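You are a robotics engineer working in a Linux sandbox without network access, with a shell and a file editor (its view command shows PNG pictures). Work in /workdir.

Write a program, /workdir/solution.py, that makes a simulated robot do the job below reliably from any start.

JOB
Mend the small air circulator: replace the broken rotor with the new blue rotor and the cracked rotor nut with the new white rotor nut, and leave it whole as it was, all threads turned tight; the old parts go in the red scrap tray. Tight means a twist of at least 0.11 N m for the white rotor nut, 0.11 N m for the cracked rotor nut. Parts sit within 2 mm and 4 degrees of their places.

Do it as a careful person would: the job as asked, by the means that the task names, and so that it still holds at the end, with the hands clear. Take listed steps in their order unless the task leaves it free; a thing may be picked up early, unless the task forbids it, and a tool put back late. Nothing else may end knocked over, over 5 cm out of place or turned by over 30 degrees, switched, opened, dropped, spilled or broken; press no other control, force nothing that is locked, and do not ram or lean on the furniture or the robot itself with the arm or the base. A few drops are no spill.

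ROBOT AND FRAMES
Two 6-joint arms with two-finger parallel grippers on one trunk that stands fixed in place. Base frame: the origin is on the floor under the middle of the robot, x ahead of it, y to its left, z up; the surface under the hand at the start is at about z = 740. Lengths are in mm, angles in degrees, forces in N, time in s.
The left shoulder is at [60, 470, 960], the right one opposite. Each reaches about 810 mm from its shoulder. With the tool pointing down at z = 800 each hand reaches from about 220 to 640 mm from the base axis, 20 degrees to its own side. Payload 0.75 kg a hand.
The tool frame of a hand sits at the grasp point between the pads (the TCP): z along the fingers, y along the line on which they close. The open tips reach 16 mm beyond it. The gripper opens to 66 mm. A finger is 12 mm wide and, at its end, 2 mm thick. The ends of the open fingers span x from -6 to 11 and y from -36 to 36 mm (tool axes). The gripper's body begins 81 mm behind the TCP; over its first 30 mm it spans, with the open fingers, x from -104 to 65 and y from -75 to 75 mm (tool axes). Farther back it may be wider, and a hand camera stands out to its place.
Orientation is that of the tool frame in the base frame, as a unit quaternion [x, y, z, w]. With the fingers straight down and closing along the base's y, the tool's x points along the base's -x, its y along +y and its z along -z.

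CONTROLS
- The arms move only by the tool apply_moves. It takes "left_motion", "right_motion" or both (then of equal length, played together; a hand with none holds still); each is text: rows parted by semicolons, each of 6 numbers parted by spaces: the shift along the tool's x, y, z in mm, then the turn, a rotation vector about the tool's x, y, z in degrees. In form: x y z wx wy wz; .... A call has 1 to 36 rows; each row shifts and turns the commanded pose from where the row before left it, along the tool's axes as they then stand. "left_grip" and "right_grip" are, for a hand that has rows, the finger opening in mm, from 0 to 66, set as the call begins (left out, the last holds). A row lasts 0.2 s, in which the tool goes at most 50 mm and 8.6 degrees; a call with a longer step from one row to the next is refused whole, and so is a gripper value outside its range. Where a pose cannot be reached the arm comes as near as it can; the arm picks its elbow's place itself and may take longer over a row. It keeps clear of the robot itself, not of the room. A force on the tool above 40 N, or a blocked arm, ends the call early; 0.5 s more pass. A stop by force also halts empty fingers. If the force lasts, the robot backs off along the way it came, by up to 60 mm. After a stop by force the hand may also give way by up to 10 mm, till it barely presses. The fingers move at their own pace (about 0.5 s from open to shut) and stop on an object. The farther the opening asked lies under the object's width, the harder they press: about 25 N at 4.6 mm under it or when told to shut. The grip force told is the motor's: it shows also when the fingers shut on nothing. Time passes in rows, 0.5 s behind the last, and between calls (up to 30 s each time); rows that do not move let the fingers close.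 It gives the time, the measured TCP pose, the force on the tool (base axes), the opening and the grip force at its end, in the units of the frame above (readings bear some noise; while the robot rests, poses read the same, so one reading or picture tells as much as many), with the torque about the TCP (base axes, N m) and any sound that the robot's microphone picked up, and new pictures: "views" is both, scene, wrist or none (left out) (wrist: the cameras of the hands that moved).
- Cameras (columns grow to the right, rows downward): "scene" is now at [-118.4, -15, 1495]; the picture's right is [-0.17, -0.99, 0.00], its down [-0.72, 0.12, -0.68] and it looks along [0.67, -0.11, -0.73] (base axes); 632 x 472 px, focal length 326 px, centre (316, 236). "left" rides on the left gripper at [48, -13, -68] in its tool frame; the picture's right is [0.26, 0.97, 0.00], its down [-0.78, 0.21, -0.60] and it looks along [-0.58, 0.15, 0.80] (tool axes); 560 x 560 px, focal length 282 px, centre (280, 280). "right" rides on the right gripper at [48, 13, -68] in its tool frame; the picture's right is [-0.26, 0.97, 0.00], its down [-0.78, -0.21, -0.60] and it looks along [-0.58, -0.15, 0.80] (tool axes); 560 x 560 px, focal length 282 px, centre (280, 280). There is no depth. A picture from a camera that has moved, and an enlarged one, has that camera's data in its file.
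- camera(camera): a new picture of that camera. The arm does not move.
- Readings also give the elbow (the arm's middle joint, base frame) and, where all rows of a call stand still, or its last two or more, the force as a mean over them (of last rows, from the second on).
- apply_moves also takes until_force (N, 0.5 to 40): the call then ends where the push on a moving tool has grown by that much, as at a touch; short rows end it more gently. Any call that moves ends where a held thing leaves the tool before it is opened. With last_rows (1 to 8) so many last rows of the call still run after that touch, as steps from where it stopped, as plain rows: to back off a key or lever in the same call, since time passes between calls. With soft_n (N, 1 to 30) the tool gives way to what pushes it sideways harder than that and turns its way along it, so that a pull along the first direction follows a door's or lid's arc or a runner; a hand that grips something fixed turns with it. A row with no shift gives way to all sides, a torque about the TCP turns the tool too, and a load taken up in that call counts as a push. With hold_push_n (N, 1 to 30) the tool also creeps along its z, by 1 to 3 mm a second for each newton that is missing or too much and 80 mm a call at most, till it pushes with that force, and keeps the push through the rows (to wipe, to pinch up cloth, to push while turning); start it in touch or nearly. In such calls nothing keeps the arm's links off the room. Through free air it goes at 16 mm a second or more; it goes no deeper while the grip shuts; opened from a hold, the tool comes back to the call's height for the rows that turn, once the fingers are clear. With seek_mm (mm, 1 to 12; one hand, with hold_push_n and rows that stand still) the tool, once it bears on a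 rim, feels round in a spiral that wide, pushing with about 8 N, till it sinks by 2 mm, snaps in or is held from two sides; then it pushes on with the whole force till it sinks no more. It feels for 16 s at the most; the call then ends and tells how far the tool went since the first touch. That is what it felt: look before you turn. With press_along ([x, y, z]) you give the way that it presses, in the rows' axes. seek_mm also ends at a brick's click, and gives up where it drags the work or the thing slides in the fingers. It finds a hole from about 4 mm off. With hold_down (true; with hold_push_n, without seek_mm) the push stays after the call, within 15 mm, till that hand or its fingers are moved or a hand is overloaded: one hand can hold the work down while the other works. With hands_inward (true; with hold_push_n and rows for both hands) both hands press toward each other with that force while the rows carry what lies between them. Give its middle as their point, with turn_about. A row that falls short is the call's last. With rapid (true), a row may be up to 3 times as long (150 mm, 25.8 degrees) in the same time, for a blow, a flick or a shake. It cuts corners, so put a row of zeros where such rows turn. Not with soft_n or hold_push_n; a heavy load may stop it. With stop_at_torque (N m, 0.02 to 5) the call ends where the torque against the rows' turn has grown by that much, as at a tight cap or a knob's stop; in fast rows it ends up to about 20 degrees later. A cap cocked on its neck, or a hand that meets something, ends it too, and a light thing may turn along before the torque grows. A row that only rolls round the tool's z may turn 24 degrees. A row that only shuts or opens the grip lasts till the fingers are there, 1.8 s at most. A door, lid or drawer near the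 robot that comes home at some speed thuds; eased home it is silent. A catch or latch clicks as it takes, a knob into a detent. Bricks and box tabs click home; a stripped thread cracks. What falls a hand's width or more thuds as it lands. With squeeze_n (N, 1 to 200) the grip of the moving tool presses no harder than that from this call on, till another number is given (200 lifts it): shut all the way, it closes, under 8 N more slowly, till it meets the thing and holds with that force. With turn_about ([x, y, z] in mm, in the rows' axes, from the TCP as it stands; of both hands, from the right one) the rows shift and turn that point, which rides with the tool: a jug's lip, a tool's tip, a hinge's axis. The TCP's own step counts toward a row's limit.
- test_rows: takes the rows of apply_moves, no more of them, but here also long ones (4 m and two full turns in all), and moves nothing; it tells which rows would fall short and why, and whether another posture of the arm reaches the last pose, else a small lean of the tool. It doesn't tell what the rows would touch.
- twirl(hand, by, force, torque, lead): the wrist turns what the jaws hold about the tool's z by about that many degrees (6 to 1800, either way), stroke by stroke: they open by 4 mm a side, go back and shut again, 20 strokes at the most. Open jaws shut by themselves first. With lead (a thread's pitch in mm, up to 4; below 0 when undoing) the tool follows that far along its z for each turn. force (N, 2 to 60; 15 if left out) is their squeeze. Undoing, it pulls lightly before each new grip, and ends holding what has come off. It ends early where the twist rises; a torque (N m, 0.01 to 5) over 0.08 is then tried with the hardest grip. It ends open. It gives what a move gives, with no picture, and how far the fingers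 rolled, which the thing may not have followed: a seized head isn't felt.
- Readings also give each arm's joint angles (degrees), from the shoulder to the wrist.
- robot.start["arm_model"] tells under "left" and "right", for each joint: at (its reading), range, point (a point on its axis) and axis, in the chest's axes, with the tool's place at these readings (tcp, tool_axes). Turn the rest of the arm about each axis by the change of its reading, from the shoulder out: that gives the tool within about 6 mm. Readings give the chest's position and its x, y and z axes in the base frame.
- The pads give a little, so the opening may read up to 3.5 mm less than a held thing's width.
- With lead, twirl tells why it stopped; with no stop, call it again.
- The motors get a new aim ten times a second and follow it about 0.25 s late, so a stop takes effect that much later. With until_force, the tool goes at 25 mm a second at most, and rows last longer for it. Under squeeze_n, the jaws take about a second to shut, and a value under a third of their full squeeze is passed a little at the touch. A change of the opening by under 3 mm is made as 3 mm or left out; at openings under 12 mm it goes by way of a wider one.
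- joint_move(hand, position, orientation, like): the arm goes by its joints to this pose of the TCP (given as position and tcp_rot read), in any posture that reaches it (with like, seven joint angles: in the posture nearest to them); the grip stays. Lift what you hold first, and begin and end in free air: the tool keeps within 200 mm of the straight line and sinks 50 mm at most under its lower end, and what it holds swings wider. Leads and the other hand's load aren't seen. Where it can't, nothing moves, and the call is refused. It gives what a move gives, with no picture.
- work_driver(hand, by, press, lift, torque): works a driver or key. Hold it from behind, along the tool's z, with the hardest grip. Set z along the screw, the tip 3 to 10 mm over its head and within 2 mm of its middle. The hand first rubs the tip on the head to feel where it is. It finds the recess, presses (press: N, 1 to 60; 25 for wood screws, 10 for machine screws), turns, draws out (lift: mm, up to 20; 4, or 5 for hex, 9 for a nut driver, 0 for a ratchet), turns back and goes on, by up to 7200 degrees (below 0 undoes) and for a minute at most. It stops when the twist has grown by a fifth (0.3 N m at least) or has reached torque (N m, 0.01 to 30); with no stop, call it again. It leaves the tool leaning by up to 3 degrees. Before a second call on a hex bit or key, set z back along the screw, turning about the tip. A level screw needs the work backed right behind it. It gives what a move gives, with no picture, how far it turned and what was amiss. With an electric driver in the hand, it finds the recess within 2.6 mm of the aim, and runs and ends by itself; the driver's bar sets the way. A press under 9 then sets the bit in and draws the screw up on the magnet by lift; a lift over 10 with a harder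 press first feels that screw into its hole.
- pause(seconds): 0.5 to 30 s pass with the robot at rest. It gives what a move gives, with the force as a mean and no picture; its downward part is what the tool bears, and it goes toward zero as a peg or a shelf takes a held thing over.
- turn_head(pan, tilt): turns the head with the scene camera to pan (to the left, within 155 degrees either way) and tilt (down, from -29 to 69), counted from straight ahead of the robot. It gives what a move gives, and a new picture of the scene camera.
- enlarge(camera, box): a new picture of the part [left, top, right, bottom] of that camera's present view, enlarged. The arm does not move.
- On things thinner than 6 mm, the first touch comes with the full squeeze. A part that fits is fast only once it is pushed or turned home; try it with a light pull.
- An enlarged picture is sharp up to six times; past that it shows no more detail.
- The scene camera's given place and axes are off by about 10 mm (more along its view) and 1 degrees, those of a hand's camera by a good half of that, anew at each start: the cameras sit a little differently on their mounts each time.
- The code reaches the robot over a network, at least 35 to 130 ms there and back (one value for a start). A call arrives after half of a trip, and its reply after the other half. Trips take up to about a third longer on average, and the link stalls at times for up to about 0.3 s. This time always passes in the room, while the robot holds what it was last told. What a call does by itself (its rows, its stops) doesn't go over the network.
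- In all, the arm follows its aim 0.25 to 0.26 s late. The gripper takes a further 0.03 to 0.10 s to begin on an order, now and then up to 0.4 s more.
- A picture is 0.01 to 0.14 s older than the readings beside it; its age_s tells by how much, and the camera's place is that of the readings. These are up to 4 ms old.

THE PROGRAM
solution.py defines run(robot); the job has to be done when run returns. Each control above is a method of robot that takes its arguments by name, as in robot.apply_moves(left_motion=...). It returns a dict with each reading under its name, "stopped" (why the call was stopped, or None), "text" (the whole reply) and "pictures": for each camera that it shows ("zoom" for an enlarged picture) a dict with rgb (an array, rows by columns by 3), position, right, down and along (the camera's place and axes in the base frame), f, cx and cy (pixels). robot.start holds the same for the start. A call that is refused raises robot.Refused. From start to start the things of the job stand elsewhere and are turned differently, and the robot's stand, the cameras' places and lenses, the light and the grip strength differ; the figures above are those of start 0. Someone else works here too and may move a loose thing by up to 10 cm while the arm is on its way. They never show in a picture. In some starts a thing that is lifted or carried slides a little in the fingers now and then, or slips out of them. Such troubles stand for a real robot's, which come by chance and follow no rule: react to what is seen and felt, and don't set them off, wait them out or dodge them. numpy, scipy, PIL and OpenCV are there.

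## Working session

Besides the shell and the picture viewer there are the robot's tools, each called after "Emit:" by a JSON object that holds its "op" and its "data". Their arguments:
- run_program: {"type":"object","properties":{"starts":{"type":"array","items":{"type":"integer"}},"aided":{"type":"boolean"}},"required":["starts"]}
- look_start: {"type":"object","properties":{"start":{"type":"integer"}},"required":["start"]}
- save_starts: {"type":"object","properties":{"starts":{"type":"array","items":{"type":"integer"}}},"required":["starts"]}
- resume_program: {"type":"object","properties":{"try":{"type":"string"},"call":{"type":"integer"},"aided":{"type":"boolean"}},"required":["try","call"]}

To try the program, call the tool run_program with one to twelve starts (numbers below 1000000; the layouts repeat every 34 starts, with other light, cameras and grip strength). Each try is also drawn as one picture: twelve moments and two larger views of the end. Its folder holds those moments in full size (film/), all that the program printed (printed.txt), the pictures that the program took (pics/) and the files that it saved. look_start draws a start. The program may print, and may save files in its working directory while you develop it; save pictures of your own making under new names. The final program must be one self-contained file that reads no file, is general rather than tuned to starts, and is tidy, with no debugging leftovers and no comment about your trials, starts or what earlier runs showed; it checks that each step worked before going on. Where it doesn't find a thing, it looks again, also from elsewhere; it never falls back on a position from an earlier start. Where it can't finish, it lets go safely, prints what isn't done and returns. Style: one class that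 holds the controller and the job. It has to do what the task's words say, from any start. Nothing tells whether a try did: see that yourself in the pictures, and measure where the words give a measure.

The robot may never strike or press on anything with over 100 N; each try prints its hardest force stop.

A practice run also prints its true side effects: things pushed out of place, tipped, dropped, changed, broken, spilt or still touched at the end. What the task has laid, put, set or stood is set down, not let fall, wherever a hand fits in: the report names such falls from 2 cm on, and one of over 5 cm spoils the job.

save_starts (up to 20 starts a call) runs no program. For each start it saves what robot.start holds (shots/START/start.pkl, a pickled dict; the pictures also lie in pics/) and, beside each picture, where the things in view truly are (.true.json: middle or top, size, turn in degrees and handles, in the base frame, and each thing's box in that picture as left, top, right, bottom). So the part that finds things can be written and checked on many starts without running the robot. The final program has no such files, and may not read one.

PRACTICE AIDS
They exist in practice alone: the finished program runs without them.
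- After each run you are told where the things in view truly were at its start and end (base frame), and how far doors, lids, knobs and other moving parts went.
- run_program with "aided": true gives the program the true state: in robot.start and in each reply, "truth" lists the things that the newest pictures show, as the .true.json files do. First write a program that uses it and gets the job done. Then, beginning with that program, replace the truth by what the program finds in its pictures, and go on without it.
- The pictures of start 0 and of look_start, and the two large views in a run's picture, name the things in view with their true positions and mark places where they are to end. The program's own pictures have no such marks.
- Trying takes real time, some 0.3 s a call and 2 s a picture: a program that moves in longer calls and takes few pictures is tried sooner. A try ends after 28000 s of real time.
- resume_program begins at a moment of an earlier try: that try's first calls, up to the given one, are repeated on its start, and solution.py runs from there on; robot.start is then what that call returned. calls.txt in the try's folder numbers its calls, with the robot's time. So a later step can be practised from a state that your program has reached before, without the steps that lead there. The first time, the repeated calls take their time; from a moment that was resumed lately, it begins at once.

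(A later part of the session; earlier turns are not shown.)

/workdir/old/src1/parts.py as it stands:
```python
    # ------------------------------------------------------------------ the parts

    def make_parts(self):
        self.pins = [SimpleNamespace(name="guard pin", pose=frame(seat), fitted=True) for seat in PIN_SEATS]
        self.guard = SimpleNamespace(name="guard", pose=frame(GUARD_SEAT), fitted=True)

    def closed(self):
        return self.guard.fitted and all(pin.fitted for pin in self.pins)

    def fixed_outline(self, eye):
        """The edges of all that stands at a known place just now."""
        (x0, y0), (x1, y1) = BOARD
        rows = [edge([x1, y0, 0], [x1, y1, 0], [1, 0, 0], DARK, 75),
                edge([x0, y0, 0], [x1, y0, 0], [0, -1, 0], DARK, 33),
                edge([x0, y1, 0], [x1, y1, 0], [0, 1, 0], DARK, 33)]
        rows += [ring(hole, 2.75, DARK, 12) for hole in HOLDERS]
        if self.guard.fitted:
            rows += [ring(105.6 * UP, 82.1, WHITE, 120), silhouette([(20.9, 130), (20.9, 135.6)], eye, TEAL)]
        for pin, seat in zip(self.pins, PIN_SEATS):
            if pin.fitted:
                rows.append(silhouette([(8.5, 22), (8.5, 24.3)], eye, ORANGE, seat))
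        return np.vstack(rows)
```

```bash
cd /workdir && cat src/parts.py
```

```text
    # ------------------------------------------------------------------ the things

    @staticmethod
    def make_thing(name, outline, pitch, state="fixed", seat=None, level=0, turns=(0,), grain=1.0, **sizes):
        """A thing that can be found by its outline, searched in steps of its pitch and at these turns.

        A part also has a radius, a height, the width and height of its grip, a seat in the fan
        the height over that seat at which it enters it, and how far in it must be to have found its way.
        """
        return SimpleNamespace(name=name, outline=outline, pitch=pitch, state=state, seat=seat, level=level,
                               turns=turns, grain=grain, pose=frame(level * UP), proud=0, refuted=[], **sizes)

    def make_parts(self):
        make = self.make_thing
        nut = dict(pitch=2.5, seat=100 * UP, grain=3, radius=14, height=18, width=24.2, grip=5, entry=10, bite=1.8,
                   pinch=0)
        rotor = dict(pitch=4, seat=72 * UP, turns=range(-36, 36, 6), radius=63, height=28, width=30.8, grip=18,
                     entry=38, bite=4, pinch=1.5)
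        self.fan = make("fan", self.fan_outline, 2, radius=101)
        self.lugs = make("lugs", self.lug_outline, 1.5)
        self.holders = [make("pin holder", holder_outline, 1, grain=1.5, radius=16) for _ in HOLDERS]
        for holder, place in zip(self.holders, HOLDERS):
            holder.pose = frame(place)
        self.tray = make("scrap tray", tray_outline, 8, "missing", turns=range(-90, 90, 6), grain=2.5, radius=85)
        self.pins = [make("guard pin", partial(silhouette, PIN, RED), 1.5, "fitted", lug + 93 * UP, grain=1.5,
                          radius=9, height=25, width=14.6, grip=16.5, entry=11, bite=7, pinch=1.5, latched=True)
                     for lug in LUGS]
        self.guard = make("guard", self.guard_outline, 3, "fitted", 94 * UP,
                          radius=101, height=42, width=40.7, grip=33, entry=7, bite=4.2, pinch=1.5)
        self.old_nut = make("cracked rotor nut", lambda eye: self.nut_outline(self.old_nut, RED, eye), state="fitted", **nut)
        self.new_nut = make("white rotor nut", lambda eye: self.nut_outline(self.new_nut, WHITE, eye), state="missing", **nut)
        self.old_rotor = make("broken rotor", partial(rotor_outline, YELLOW), state="fitted", **rotor)
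        self.new_rotor = make("blue rotor", partial(rotor_outline, BLUE), state="missing", **rotor)
        self.parts = [*self.pins, self.guard, self.old_nut, self.old_rotor, self.new_nut, self.new_rotor]
        self.follow_fan()

    def fan_outline(self, eye):
        if self.guard.state != "fitted":
            return np.vstack([rim_outline(100, 2.9), ring(100 * UP, 74.9, DARK, 60)])
        rows = rim_outline(104.2, 3.35)
        for pin, lug in zip(self.pins, LUGS):
            if pin.state == "fitted":
                head = far_side(ring(lug + 115.9 * UP, 8.5, ORANGE, 40), eye)
                rows = np.vstack([rows[norm((rows[:, :3] - lug)[:, :2], axis=1) > 13], head])
        return rows

    def lug_outline(self, eye):
        rows = self.fan_outline(eye)
        return rows[norm(rows[:, :2], axis=1) > 83]

    def guard_outline(self, eye):
        """The hub; in the hand also the rim, which is hard to tell from the pale table."""
        hub = far_side(ring(40.2 * UP, 20.9, TEAL, 60), eye)
        return np.vstack([hub, rim_outline(10.2, 3.35)]) if self.guard.state == "held" else hub

    @staticmethod
    def nut_outline(nut, colour, eye):
        """In the hand's shade a nut's own colour doesn't stand out."""
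        return silhouette(NUT, ANY if nut.state == "held" else colour, eye)

    def seat_of(self, part):
        return carry(self.fan.pose, part.seat)

    def follow_fan(self):
        for part in self.parts:
            if part.state == "fitted":
                part.pose, part.level = self.fan.pose @ frame(part.seat + part.proud * UP), part.seat[2] + part.proud

    def locate(self, view, thing, span):
        """Measure a standing thing within span of where it is believed to be. Tells whether it is there."""
        pose = upright(np.r_[thing.pose[:2, 3], thing.level], turn_of(thing.pose))
        pose = self.scan(view, thing, pose, span, thing.turns)[1]
        relative = inv(view.pose) @ pose
        distance = norm(carry(relative, thing.outline(inv(relative)[:3, 3])[:, :3]), axis=1).mean()
        doubt = 1 if view.camera == "right" else 3
        turn = 4 if len(thing.turns) > 1 else 1.5 if thing is self.fan else 0.01
        result = self.match(view, relative, thing.outline, [4, 4, 0.8 * doubt, 0.3 * doubt, 0.3 * doubt, turn],
                            max(4, 1.5 * thing.pitch * view.focal / distance), grain=thing.grain)
        found = result.hits >= 15 and result.share > 0.55 and result.odds < 25
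        if found:
            thing.pose = view.pose @ result.pose
        if thing is self.fan:
            self.follow_fan()
        return found

    def sight(self, arm, thing, span=10):
        """Take a picture from the hand and locate the thing in it."""
        view = self.look(arm, thing.pose[:3, 3] + 10 * UP if thing.radius < 20 else None)
        if arm.held:
            relative = inv(self.lens(arm, arm.fit)) @ arm.held.in_hand
            self.hide(view, carry(relative, arm.held.outline(inv(relative)[:3, 3])[:, :3]))
        return self.locate(view, thing, span)

    def confirm(self, arm, thing, span=14):
        if not self.sight(arm, thing, span):
            raise Setback("the %s isn't seen where it should be" % thing.name)

    def survey(self):
        """Measure the fan from above its middle, where both lugs show."""
        arm, pose = self.right, aim(self.fan.pose[:3, 3], turn_of(self.fan.pose))
        self.park(self.left)
        self.travel(arm, self.raised(arm, pose, 175 if self.guard.state == "fitted" else 158))
        view = self.look(arm)
        self.locate(view, self.fan, 24)
        self.fan.pose = self.scan(view, self.lugs, self.fan.pose, 0, range(-40, 41))[1]
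        if not self.locate(view, self.fan, 2):
            raise Setback("the fan isn't seen where it should be")

    def measure_hold(self, arm):
        """Measure how the held part sits in the fingers. Tells whether it was seen."""
        part = arm.held
        view = self.look(arm, carry(self.tool(arm), self.pinch(part)) if part.radius < 20 else None)
        pinch = inv(part.in_hand) @ frame(self.pinch(part))
        jacobian = slopes(lambda x: step_of(pinch @ nudge(x) @ inv(pinch)), np.zeros(6))[1]
        spread = jacobian @ np.diag(np.square([2, 0.5, 2, 0.7, 3, 3 if part.radius > 20 else 1])) @ jacobian.T
        relative = inv(self.lens(arm, arm.fit)) @ part.in_hand
        starts = [(2, 0), (5, 0), (10, 0)] + [(4, turn) for turn in (-3, 3) if part is self.guard]
        result = max((self.match(view, relative, part.outline, spread * reach / 2, reach * view.focal / 110,
                                 np.eye(6)[5] * turn, part.grain) for reach, turn in starts),
                     key=lambda result: result.hits - result.odds)
        seen = result.hits >= 15 and result.share > 0.6
        if seen:
            part.in_hand = self.lens(arm, arm.fit) @ result.pose
        return seen

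    def lose(self, arm):
        """The held part is gone from the fingers: expect it straight below."""
        part, arm.held = arm.held, None
        pose = self.tool(arm) @ part.in_hand
        part.state, part.level = "loose", self.floor(pose[:2, 3])
        if part in self.pins and norm(HOLDERS[:, :2] - pose[:2, 3], axis=1).min() < 4 and pose[2, 3] < 14:
            part.state, part.level = "stowed", 1
        if norm(self.seat_of(part)[:2] - pose[:2, 3]) < 6:
            part.state = "fitted"
        part.pose = upright(np.r_[pose[:2, 3], part.level], turn_of(pose))
        self.follow_fan()
        raise Setback("the %s slipped out of the fingers" % part.name)

    def search(self, thing):
        """Look for a missing thing all over the board: with the head first, then also from the hands."""
        for arm in self.arms:
            self.park(arm)
        views = [self.overview()]
        for arm, y in [(self.right, -190), (self.right, 30), (self.left, 250)] if thing.refuted else ():
            if arm.views and not arm.held:
                self.travel(arm, self.outlook(arm, np.array([-20.0, y, 0]), 0, 5, 240), grip=66)
                views.append(self.look(arm))
                self.park(arm)
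        finds = [self.scan(view, thing, upright([x, y, self.floor([x, y])], turn_of(thing.pose)), 45, thing.turns[::2])
                 for view in views for x in range(-160, 121, 70) for y in range(-490, 421, 70)]
        finds = [(score, pose) for score, pose in finds if norm((pose - self.fan.pose)[:2, 3]) > 95
                 and all(norm(pose[:2, 3] - place) > 15 for place in thing.refuted[1:])]
        score, pose = max(finds, key=lambda find: find[0])
        if score < 0.3:
            thing.refuted.append(self.fan.pose[:2, 3])
            raise Setback("the %s isn't seen" % thing.name)
        thing.pose, thing.level, thing.state = pose, self.floor(pose[:2, 3]), "loose"

    @staticmethod
    def floor(place):
        """The height of the board at this place, or that of the table beside it."""
        return 0 if (BOARD[0] < place[:2]).all() and (place[:2] < BOARD[1]).all() else GUARD_REST[2]

    # ------------------------------------------------------------------ planning

    @staticmethod
    def pinch(part):
        """The point between the pads that lies on the held part's axis."""
        return np.array([part.pinch, 0, 11.0])

    def grip_pose(self, part, place, heading, lean, roll=0):
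        """The tool's pose for holding the part upright with its foot at the place."""
        height = part.grip + 8 * np.sin(np.radians(lean)) + 5 * np.cos(np.radians(lean))
        return aim(place + height * UP, heading, lean) @ upright(0, -roll) @ frame(-self.pinch(part))

    @staticmethod
    def carry_pose(part, target, heading):
        """The tool's pose that stands the held part at the target; without a heading, turned like it, too."""
        tool = inv(part.in_hand)
        if heading is None:
            return target @ tool
        return upright(target[:3, 3], heading + 90 - bearing(tool[:3, 1])) @ tool

    def bulk(self, but):
        """Upright cylinders round all that stands about, but for one part."""
        rows = [np.c_[carry(self.fan.pose, FAN_BULK[:, :3] * [1, 1, 0])[:, :2], FAN_BULK[:, 2:]],
                [[x, y, 16, 12] for x, y, _ in HOLDERS]]
        rows += [[[*part.pose[:2, 3], part.radius, part.level + part.height]] for part in self.parts
                 if part is not but and (part.state in ("loose", "stowed") or part.state == "fitted" == self.guard.state)]
        return np.vstack(rows)

    def clearance(self, arm, part, pose):
        """How far the open hand keeps from the tray's rim and from all else at this pose."""
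        fingers = mirrored(FINGER_CORNERS + [0, part.width / 2 + 7, 0])
        points = carry(pose, np.vstack([fingers, mirrored(BODY_CORNERS), carry(arm.lens, CAMERA_CORNERS)]))
        bulk = self.bulk(part)
        beside = norm(points[:, None, :2] - bulk[:, :2], axis=2) - bulk[:, 2]
        return min(points[len(fingers):, 2].min() - 27, np.maximum(beside - 2, points[:, 2:] - bulk[:, 3]).min())

    def heading_for(self, arm, part, place, lean):
        """The most fitting heading at which the arm can hold the part at this place and above it, or None."""
        best = self.azimuth(arm, place)
        if part is self.guard:
            headings = [turn_of(self.fan.pose) if place[2] > 50 else 0 if part.state != "loose" else turn_of(part.pose)]
        elif part in self.pins and place[2] > 50:
            headings = np.linspace(turn_of(self.fan.pose), best, 5)
        else:
            headings = best + np.array(sorted(range(-120, 121, 15), key=abs))
        poses = [self.grip_pose(part, place, heading, lean) for heading in headings]
        rooms = [10 if place[2] > 50 else min(self.clearance(arm, part, pose), 10) for pose in poses]
        for k in sorted(range(len(poses)), key=lambda k: 0.4 * k - rooms[k]):
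            if rooms[k] > 3 and all(self.joints_for(arm, shifted(poses[k], lift * UP), 10) is not None
                                    for lift in (part.entry + 20, 0)):
                return headings[k]
        return None

    def plan(self, arm, part, places, leans=range(0, 51, 5)):
        """The least lean at which the arm can hold the part at all these places, with a heading for each."""
        for lean in leans:
            headings = [self.heading_for(arm, part, place, lean) for place in places]
            if None not in headings:
                return SimpleNamespace(lean=lean, headings=headings)
        return None

    def relay_spot(self, part):
        """A free spot on the board that both arms reach, with the fingers as upright as may be."""
        bulk = self.bulk(part)
        spots = [np.array([x, y, 0.0]) for x in range(-160, -50, 10) for y in range(-100, 300, 10)]
        spots.sort(key=lambda spot: max(norm(spot - self.mount(arm)[:3, 3]) for arm in self.arms))
        for margin, leans in ((20, (0, 10)), (20, (20,)), (10, (0, 10, 20, 30, 40))):
            for spot in spots:
                room = min((norm(bulk[:, :2] - spot[:2], axis=1) - bulk[:, 2]).min(),
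                           (np.abs(carry(inv(self.tray.pose), spot)[:2]) - TRAY).max())
                if room > part.radius + margin and all(self.plan(arm, part, [spot], leans) for arm in self.arms):
                    return spot
        raise Setback("no room to pass the %s from hand to hand" % part.name)
```

```bash
cd /workdir && cat src/job.py
```

```text
    # ------------------------------------------------------------------ handling

    def approach(self, arm, part, heading, lean, roll=0):
        """Look at the part from just above, and bring the open fingers round it."""
        for _ in range(3):
            place = part.pose[:3, 3]
            pose = self.grip_pose(part, place, heading, lean, roll)
            self.travel(arm, self.raised(arm, pose, pose[2, 3] + HOVER), grip=part.width + 14)
            if part.state == "fitted":
                self.confirm(arm, self.fan)
            if not self.sight(arm, part, 5 if part.state == "fitted" else 30):
                part.state = "missing"
                part.refuted.append(place[:2])
                raise Setback("the %s isn't where it was seen" % part.name)
            if norm(part.pose[:3, 3] - place) < 10:
                break
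        part.refuted.clear()
        pose = self.grip_pose(part, part.pose[:3, 3], heading, lean, roll)
        if part.level < 50 and self.clearance(arm, part, pose) < 2:
            raise Setback("there is no room for the hand at the %s" % part.name)
        if not self.move(arm, pose) or norm(self.settle(arm, self.pinch(part), carry(pose, self.pinch(part)), 1, 4)) > 4:
            raise Setback("the fingers met something on the way to the %s" % part.name)
        self.relax(arm)

    def shut_on(self, arm, part):
        self.set_grip(arm, 0)
        if abs(arm.gap - part.width) > 2.8:
            self.set_grip(arm, part.width + 14)
            raise Setback("the fingers didn't close on the %s" % part.name)

    def take_over(self, arm, part):
        """Note that the part now rides with the hand, midway between the pads."""
        part.in_hand = inv(self.tool(arm)) @ part.pose
        part.in_hand[1, 3] -= carry(part.in_hand, (part.grip + 5) * UP)[1]
        arm.held, part.state = part, "held"

    def pick(self, arm, part, plan):
        lift = part.entry + 15 if part.state in ("fitted", "stowed") else 15
        self.approach(arm, part, plan.headings[0], plan.lean)
        if part in self.pins:
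            self.take_pin(arm, part)
        else:
            self.shut_on(arm, part)
            self.take_over(arm, part)
        self.rise(arm, lift)

    def take_pin(self, arm, pin):
        """Take a pin under its collar, and ease it up without tipping the light fan.

        Fingers that shut with their tips pressed on the lug squeeze the collar upward, out of the catch.
        """
        point, state = self.pinch(pin), pin.state
        place = carry(self.tool(arm), point)
        for push in (8, 12, 16) if pin.latched else (4,):
            self.set_grip(arm, pin.width + 5)
            self.lower(arm, point, place[2] - 9, push)
            self.sound, low = "", carry(self.tool(arm), point)
            self.shut_on(arm, pin)
            pin.pose = shifted(pin.pose, UP)
            self.take_over(arm, pin)
            for pull in range(0, push + 1, 2):
                self.creep(arm, point, low + 5 * UP, -pull)
                pin.latched = pin.latched and "pop" not in self.sound or "snap" in self.sound
                if carry(self.tool(arm), point)[2] > low[2] + 3:
                    break
            if not pin.latched:
                return
            self.lower(arm, point, low[2], 3)
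            arm.held, pin.state, pin.pose = None, state, shifted(pin.pose, -UP)
        raise Setback("the guard pin doesn't come loose")

    def release(self, arm, state, level):
        part, arm.held = arm.held, None
        pose = self.tool(arm) @ part.in_hand
        part.pose, part.level, part.state = upright(np.r_[pose[:2, 3], level], turn_of(pose)), level, state
        self.set_grip(arm, part.width + 14)
        self.follow_fan()
        self.rise(arm, part.height - part.grip + 10)

    def set_down(self, arm, target, heading, state="loose"):
        part = arm.held
        self.travel(arm, shifted(self.carry_pose(part, target, heading), 30 * UP))
        self.measure_hold(arm)
        self.move(arm, shifted(self.carry_pose(part, target, heading), -0.5 * UP), pace=10, free=False)
        self.release(arm, state, target[2, 3])

    def insert(self, arm, host, seat, heading):
        """Bring the held part into its seat in the host. Where it is blocked, tap on the likeliest untried place."""
        part = arm.held
        self.travel(arm, shifted(self.carry_pose(part, host.pose @ frame(seat), heading), (part.entry + 15) * UP))
        if not self.measure_hold(arm):
            raise Setback("the %s isn't seen in the fingers" % part.name)
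        if part is not self.guard:
            self.confirm(arm, host, 8)
        foot, mouth = part.in_hand[:3, 3], carry(host.pose, seat + part.entry * UP)
        self.move(arm, shifted(self.carry_pose(part, host.pose @ frame(seat), heading), (part.entry + 6) * UP))
        slant = self.slant(arm, foot)
        places = np.array([[x, y, 0] for x in range(-12, 13) for y in range(-12, 13)]) / 3
        odds = np.exp(-norm(places, axis=1) ** 2 / 3.5)
        for _ in range(7):
            offset = places[(np.exp(-norm(places[:, None] - places, axis=2) ** 4) @ odds).argmax()]
            self.settle(arm, foot, mouth + offset + 3.5 * slant, 0.45, 8)
            landing = carry(self.tool(arm), foot) - mouth
            if self.lower(arm, foot, mouth[2] - 1.5, 3, slant) < mouth[2] + 1:
                self.lower(arm, foot, mouth[2] - part.bite - 2.5, 3)
            if part is self.guard:
                self.rock(arm, 2)
                self.lower(arm, foot, seat[2] - 2, 4)
            rim = carry(self.tool(arm) @ part.in_hand, LUGS * (part is self.guard))
            if rim[:, 2].max() < mouth[2] - part.bite or part is self.new_nut and self.holds_fast(arm):
                return
            odds *= 1 - 0.85 * np.exp(-norm(places - landing + landing[2] * slant, axis=1) ** 4)
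            here = carry(self.tool(arm), foot)
            self.creep(arm, foot, here + (mouth[2] + 3.5 - here[2]) * slant)
        raise Setback("the %s doesn't go into its place" % part.name)

    def holds_fast(self, arm):
        """Pull lightly on the held part. Tells whether it stayed; otherwise the hand is a little higher now."""
        foot = arm.held.in_hand[:3, 3]
        low = carry(self.tool(arm), foot)
        for pull in (0, 2, 4):
            self.creep(arm, foot, low + 5 * UP, -pull)
            if carry(self.tool(arm), foot)[2] > low[2] + 2.8:
                return False
        self.relax(arm)
        return True

    def need(self, arm, part, places, leans=range(0, 51, 5)):
        plan = self.plan(arm, part, places, leans)
        if plan is None:
            raise Setback("the %s hand finds no way to hold the %s" % (arm.name, part.name))
        self.park(self.left if arm is self.right else self.right)
        return plan

    def carry_to(self, arm, part, place):
        """Pick the part up unless it is in the hand. Gives the heading for holding it at the place."""
        if arm.held is not part:
            if part.state == "missing":
                self.search(part)
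            plan = self.need(arm, part, [part.pose[:3, 3], place])
            part.lean = plan.lean
            self.pick(arm, part, plan)
        return self.need(arm, part, [place], [part.lean]).headings[0]

    def bring_within_reach(self, arm, part, place, leans):
        """Have a part stand where this arm can pick it up for the place, moving it with either arm if need be."""
        if part.state == "missing":
            self.search(part)
        if arm.held is part and not self.plan(arm, part, [place], [part.lean]):
            carrier = arm
        elif arm.held is part or part.state != "held" and self.plan(arm, part, [part.pose[:3, 3], place], leans):
            return
        else:
            plans = [(plan.lean, k) for k, other in enumerate(self.arms)
                     if (plan := self.plan(other, part, [part.pose[:3, 3]]))]
            carrier = next((other for other in self.arms if other.held is part), None)
            if carrier is None and not plans:
                raise Setback("neither hand can get at the %s" % part.name)
            carrier = carrier or self.arms[min(plans)[1]]
        spot = self.relay_spot(part)
        self.set_down(carrier, frame(spot), self.carry_to(carrier, part, spot))

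    # ------------------------------------------------------------------ turning

    def stand_over(self, part, roll):
        """Bring the open right hand round a part on the fan's axis, as upright as the reach allows."""
        arm, place = self.right, part.pose[:3, 3]
        heading = self.azimuth(arm, place)
        for part.lean in range(16):
            if self.joints_for(arm, self.grip_pose(part, place + 8 * UP, heading, part.lean), 4) is not None:
                break
        self.approach(arm, part, heading, part.lean, roll)

    def twist(self, part, roll, push=0, pace=21):
        """Roll the right hand to this angle from its arm's bearing, while it pushes down on the part."""
        arm = self.right
        path = np.linspace(arm.q, np.r_[arm.q[:5], -roll], int(abs(roll + arm.q[5]) / pace) + 2)
        if not self.follow(arm, [arm.q] * (2 if push else 0) + list(path),
                           wound=self.winding(arm, self.pinch(part), push), rapid=True):
            raise Setback("the hand was stopped at the %s" % part.name)

    def let_go(self, part):
        self.relax(self.right)
        self.set_grip(self.right, part.width + 14)

    def wrench(self, part, turn, push):
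        """Turn a part on the fan's axis while pushing down on it. Gives how far the fan turned along."""
        before = turn_of(self.fan.pose)
        self.stand_over(part, -turn / 2)
        self.shut_on(self.right, part)
        self.twist(part, turn / 2, push, pace=4)
        self.let_go(part)
        self.fan.pose = self.fan.pose @ upright(0, turn / 2)
        self.survey()
        return wrapped(turn_of(self.fan.pose) - before)

    def turn_fan(self, heading):
        """Turn the closed fan on the spot by the guard's hub, which may slip in the fingers."""
        for _ in range(6):
            turn = wrapped(heading - turn_of(self.fan.pose))
            if abs(turn) < 8:
                return
            self.wrench(self.guard, np.clip(1.1 * turn + 3 * np.sign(turn), -60, 60), 0)
        raise Setback("the fan doesn't turn on its board")

    def present(self, pin):
        """Turn the fan if this pin's lug is too far away for an upright hand."""
        def reach(heading):
            return norm((carry(upright(self.fan.pose[:3, 3], heading), pin.seat) - self.mount(self.right)[:3, 3])[:2])

        if reach(turn_of(self.fan.pose)) > EASY_REACH + 16:
            self.survey()
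            self.turn_fan(min(range(-90, 91, 3), key=lambda heading: (max(reach(heading), EASY_REACH), abs(heading))))

    def swing_back(self, nut, roll):
        """Let go of the nut, turn the open hand back and centre it for the next stroke."""
        arm, point = self.right, self.pinch(nut)
        self.let_go(nut)
        self.twist(nut, roll)
        self.sight(arm, self.fan, 6)
        self.settle(arm, point, carry(self.grip_pose(nut, nut.pose[:3, 3], 0, nut.lean), point), 0.8, 4)
        self.relax(arm)

    def follow_thread(self, nut, turn):
        nut.proud = np.clip(nut.proud + turn / 360 * THREAD_PITCH, 0, THREAD_LENGTH)
        self.follow_fan()

    def unscrew(self):
        arm, nut = self.right, self.old_nut
        if nut.state != "fitted":
            return
        self.survey()
        for push in (10, 16, 22) if nut.proud == 0 else ():
            turned = self.wrench(nut, 28, push)
            if turned < 8:
                break
            self.wrench(nut, -turned, 0)
        self.stand_over(nut, -STROKE)
        turns = nut.proud / THREAD_PITCH
        while turns < 2 * THREAD_LENGTH / THREAD_PITCH:
            self.shut_on(arm, nut)
            self.twist(nut, STROKE, 8)
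            self.follow_thread(nut, 2 * STROKE)
            turns += STROKE / 180
            if turns > THREAD_LENGTH / THREAD_PITCH + 0.7 and self.comes_off(nut):
                return
            self.swing_back(nut, -STROKE)
        raise Setback("the cracked nut doesn't come off")

    def comes_off(self, nut):
        """Lift the gripped nut a little, and keep it if the fan stays behind."""
        arm, low = self.right, self.tool(self.right)
        self.take_over(arm, nut)
        self.rise(arm, 10)
        if self.tool(arm)[2, 3] > low[2, 3] + 5 and self.sight(arm, self.fan, 4):
            nut.lean, nut.in_hand = 0, frame(nut.in_hand[:3, 3], aim(0, 0)[:3, :3])
            self.rise(arm, 12)
            return True
        self.move(arm, low, free=False)
        arm.held, nut.state = None, "fitted"
        return False

    def screw_on(self):
        """Run the white nut down till its twist shows it tight, and find it tight again under a new grip."""
        arm, nut = self.right, self.new_nut
        self.survey()
        self.stand_over(nut, STROKE)
        tight = False
        for _ in range(14):
            self.shut_on(arm, nut)
            if nut.proud - STROKE / 180 * THREAD_PITCH > 0.5:
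                self.turn_down(nut, STROKE, -STROKE, 21)
            else:
                was_tight = tight
                end, tight = self.feel_down(nut, 3 if tight else 10)
                if was_tight and tight and STROKE - end < 40:
                    self.let_go(nut)
                    return
            self.swing_back(nut, STROKE)
        raise Setback("the white nut doesn't get tight")

    def turn_down(self, nut, start, end, pace):
        """Turn the nut on with the fan pressed down. Gives its twist beyond the wrist's usual friction."""
        self.twist(nut, end, 10, pace)
        self.follow_thread(nut, end - start)
        self.twists.append(self.now["right_ft_torque"][2])
        return self.twists[-1] - np.median(self.twists)

    def feel_down(self, nut, step):
        """Make a stroke in short steps till the twist is high, or stays raised as the fan slips.

        Gives the last roll, and whether that happened.
        """
        roll, raised = STROKE, 0
        while roll - step >= -STROKE:
            twist = self.turn_down(nut, roll, roll - step, 8)
            roll, raised = roll - step, raised + step if twist > TIGHT else 0
            if twist > 1.8 * TIGHT or raised > 22:
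                return roll, True
            step = 3.5 if twist > 0.6 * TIGHT else min(2 * step, 10)
        return roll, False

    # ------------------------------------------------------------------ the steps

    def prepare(self):
        for arm in self.arms:
            self.park(arm)
        if not self.right.views:
            self.find_fan()
            self.calibrate(self.right, RIGHT_OUTLOOKS)
            self.park(self.right)
        if not self.left.views:
            self.calibrate(self.left, LEFT_OUTLOOKS)
        for thing in (self.new_nut, self.new_rotor, self.tray):
            self.search(thing)

    def draw_pin(self, pin, holder):
        arm = self.right
        if pin.state == "fitted":
            self.present(pin)
        if pin.state != "stowed":
            self.insert(arm, holder, UP, self.carry_to(arm, pin, holder.pose[:3, 3] + UP))
            self.release(arm, "stowed", 1)

    def lay_guard_aside(self):
        self.carry_to(self.right, self.guard, GUARD_REST)
        self.set_down(self.right, frame(GUARD_REST), None)

    def scrap(self, part, offset):
        arm = self.left
        self.bring_within_reach(arm, part, carry(self.tray.pose, offset), range(0, 36, 5))
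        heading = self.carry_to(arm, part, carry(self.tray.pose, offset))
        self.travel(arm, self.raised(arm, self.carry_pose(part, self.tray.pose @ frame(offset), heading), 150))
        if not self.locate(self.overview(), self.tray, 110):
            self.search(self.tray)
            raise Setback("the scrap tray isn't where it was seen")
        self.set_down(arm, self.tray.pose @ frame(offset), heading, "scrapped")

    def fit_rotor(self):
        arm, rotor = self.right, self.new_rotor
        self.bring_within_reach(arm, rotor, self.seat_of(rotor), range(0, 21, 5))
        heading = self.carry_to(arm, rotor, self.seat_of(rotor))
        self.insert(arm, self.fan, rotor.seat, heading)
        self.move(arm, self.carry_pose(rotor, frame(self.seat_of(rotor)), heading), pace=6, free=False)
        self.release(arm, "fitted", rotor.seat[2])

    def start_nut(self):
        arm, nut = self.right, self.new_nut
        self.bring_within_reach(arm, nut, self.seat_of(nut), range(0, 21, 5))
        heading = self.carry_to(arm, nut, self.seat_of(nut))
        self.insert(arm, self.fan, nut.seat, heading)
        foot = nut.in_hand[:3, 3]
        axis = frame(carry(self.tool(arm), foot))
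        self.move(arm, axis @ upright(0, -30) @ inv(axis) @ self.tool(arm), free=False, wound=self.winding(arm, foot, 3))
        if not self.holds_fast(arm):
            raise Setback("the white nut doesn't take the thread")
        nut.proud = THREAD_LENGTH
        self.release(arm, "fitted", nut.seat[2])

    def fit_guard(self):
        arm, guard = self.right, self.guard
        if arm.held is not guard:
            self.survey()
        self.carry_to(arm, guard, self.seat_of(guard))
        self.insert(arm, self.fan, guard.seat, None)
        self.relax(arm)
        self.release(arm, "fitted", guard.seat[2])
        self.survey()

    def fit_pin(self, pin):
        arm = self.right
        if arm.held is not pin:
            self.present(pin)
        if pin.state != "fitted":
            heading = self.carry_to(arm, pin, self.seat_of(pin))
            self.sound = ""
            self.insert(arm, self.fan, pin.seat, heading)
            self.release(arm, "fitted", pin.seat[2])
            pin.latched = "snap" in self.sound
        if not pin.latched:
            self.press_pin(pin)

    def press_pin(self, pin):
        """Press the pin home with the shut fingertips, till its catch is heard."""
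        arm, top, tip = self.right, self.seat_of(pin) + 24.5 * UP, np.array([3.0, 0, 16])
        plan = self.need(arm, pin, [self.seat_of(pin)])
        pose = aim(top, plan.headings[0], plan.lean) @ frame(-tip)
        self.travel(arm, self.raised(arm, pose, pose[2, 3] + 14), grip=pin.width + 14)
        self.confirm(arm, self.fan)
        if not self.sight(arm, pin, 4):
            raise Setback("the guard pin isn't seen standing in its lug")
        self.set_grip(arm, 0)
        self.settle(arm, tip, pin.pose[:3, 3] + 30 * UP, 1, 5)
        self.sound = ""
        for force in (8, 16, 26):
            if "snap" not in self.sound:
                self.lower(arm, tip, top[2] - 4, force)
        pin.latched = "snap" in self.sound
        self.relax(arm)
        self.rise(arm, 20)
        if not pin.latched:
            raise Setback("the guard pin doesn't snap home")

    def steps(self):
        near, far = self.pins
        return [("finding the fan and the parts", self.prepare),
                ("drawing the first guard pin", partial(self.draw_pin, near, self.holders[1])),
                ("drawing the second guard pin", partial(self.draw_pin, far, self.holders[0])),
                ("lifting off the guard", self.lay_guard_aside),
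                ("unscrewing the cracked nut", self.unscrew),
                ("putting the cracked nut in the tray", partial(self.scrap, self.old_nut, [-75, 0, 4])),
                ("putting the broken rotor in the tray", partial(self.scrap, self.old_rotor, [30, 0, 4])),
                ("fitting the blue rotor", self.fit_rotor),
                ("setting the white nut on the shaft", self.start_nut),
                ("screwing the white nut tight", self.screw_on),
                ("fitting the guard", self.fit_guard),
                ("fitting the second guard pin", partial(self.fit_pin, far)),
                ("fitting the first guard pin", partial(self.fit_pin, near)),
                ("turning the fan back as it stood", partial(self.turn_fan, 0))]

    def withdraw(self):
        """After a setback, stop pressing and bring both hands clear of the work."""
        for arm in self.arms:
            if self.tool(arm)[2, 3] < 150:
                self.relax(arm)
                if not arm.held and arm.gap > 5:
                    self.set_grip(arm, min(arm.gap + 5, 66))
                self.rise(arm, 40)

    def attempt(self, name, step):
        for _ in range(4):
            try:
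                step()
                return True
            except Setback as setback:
                print("While %s: %s." % (name, setback))
                self.withdraw()
        return False
```

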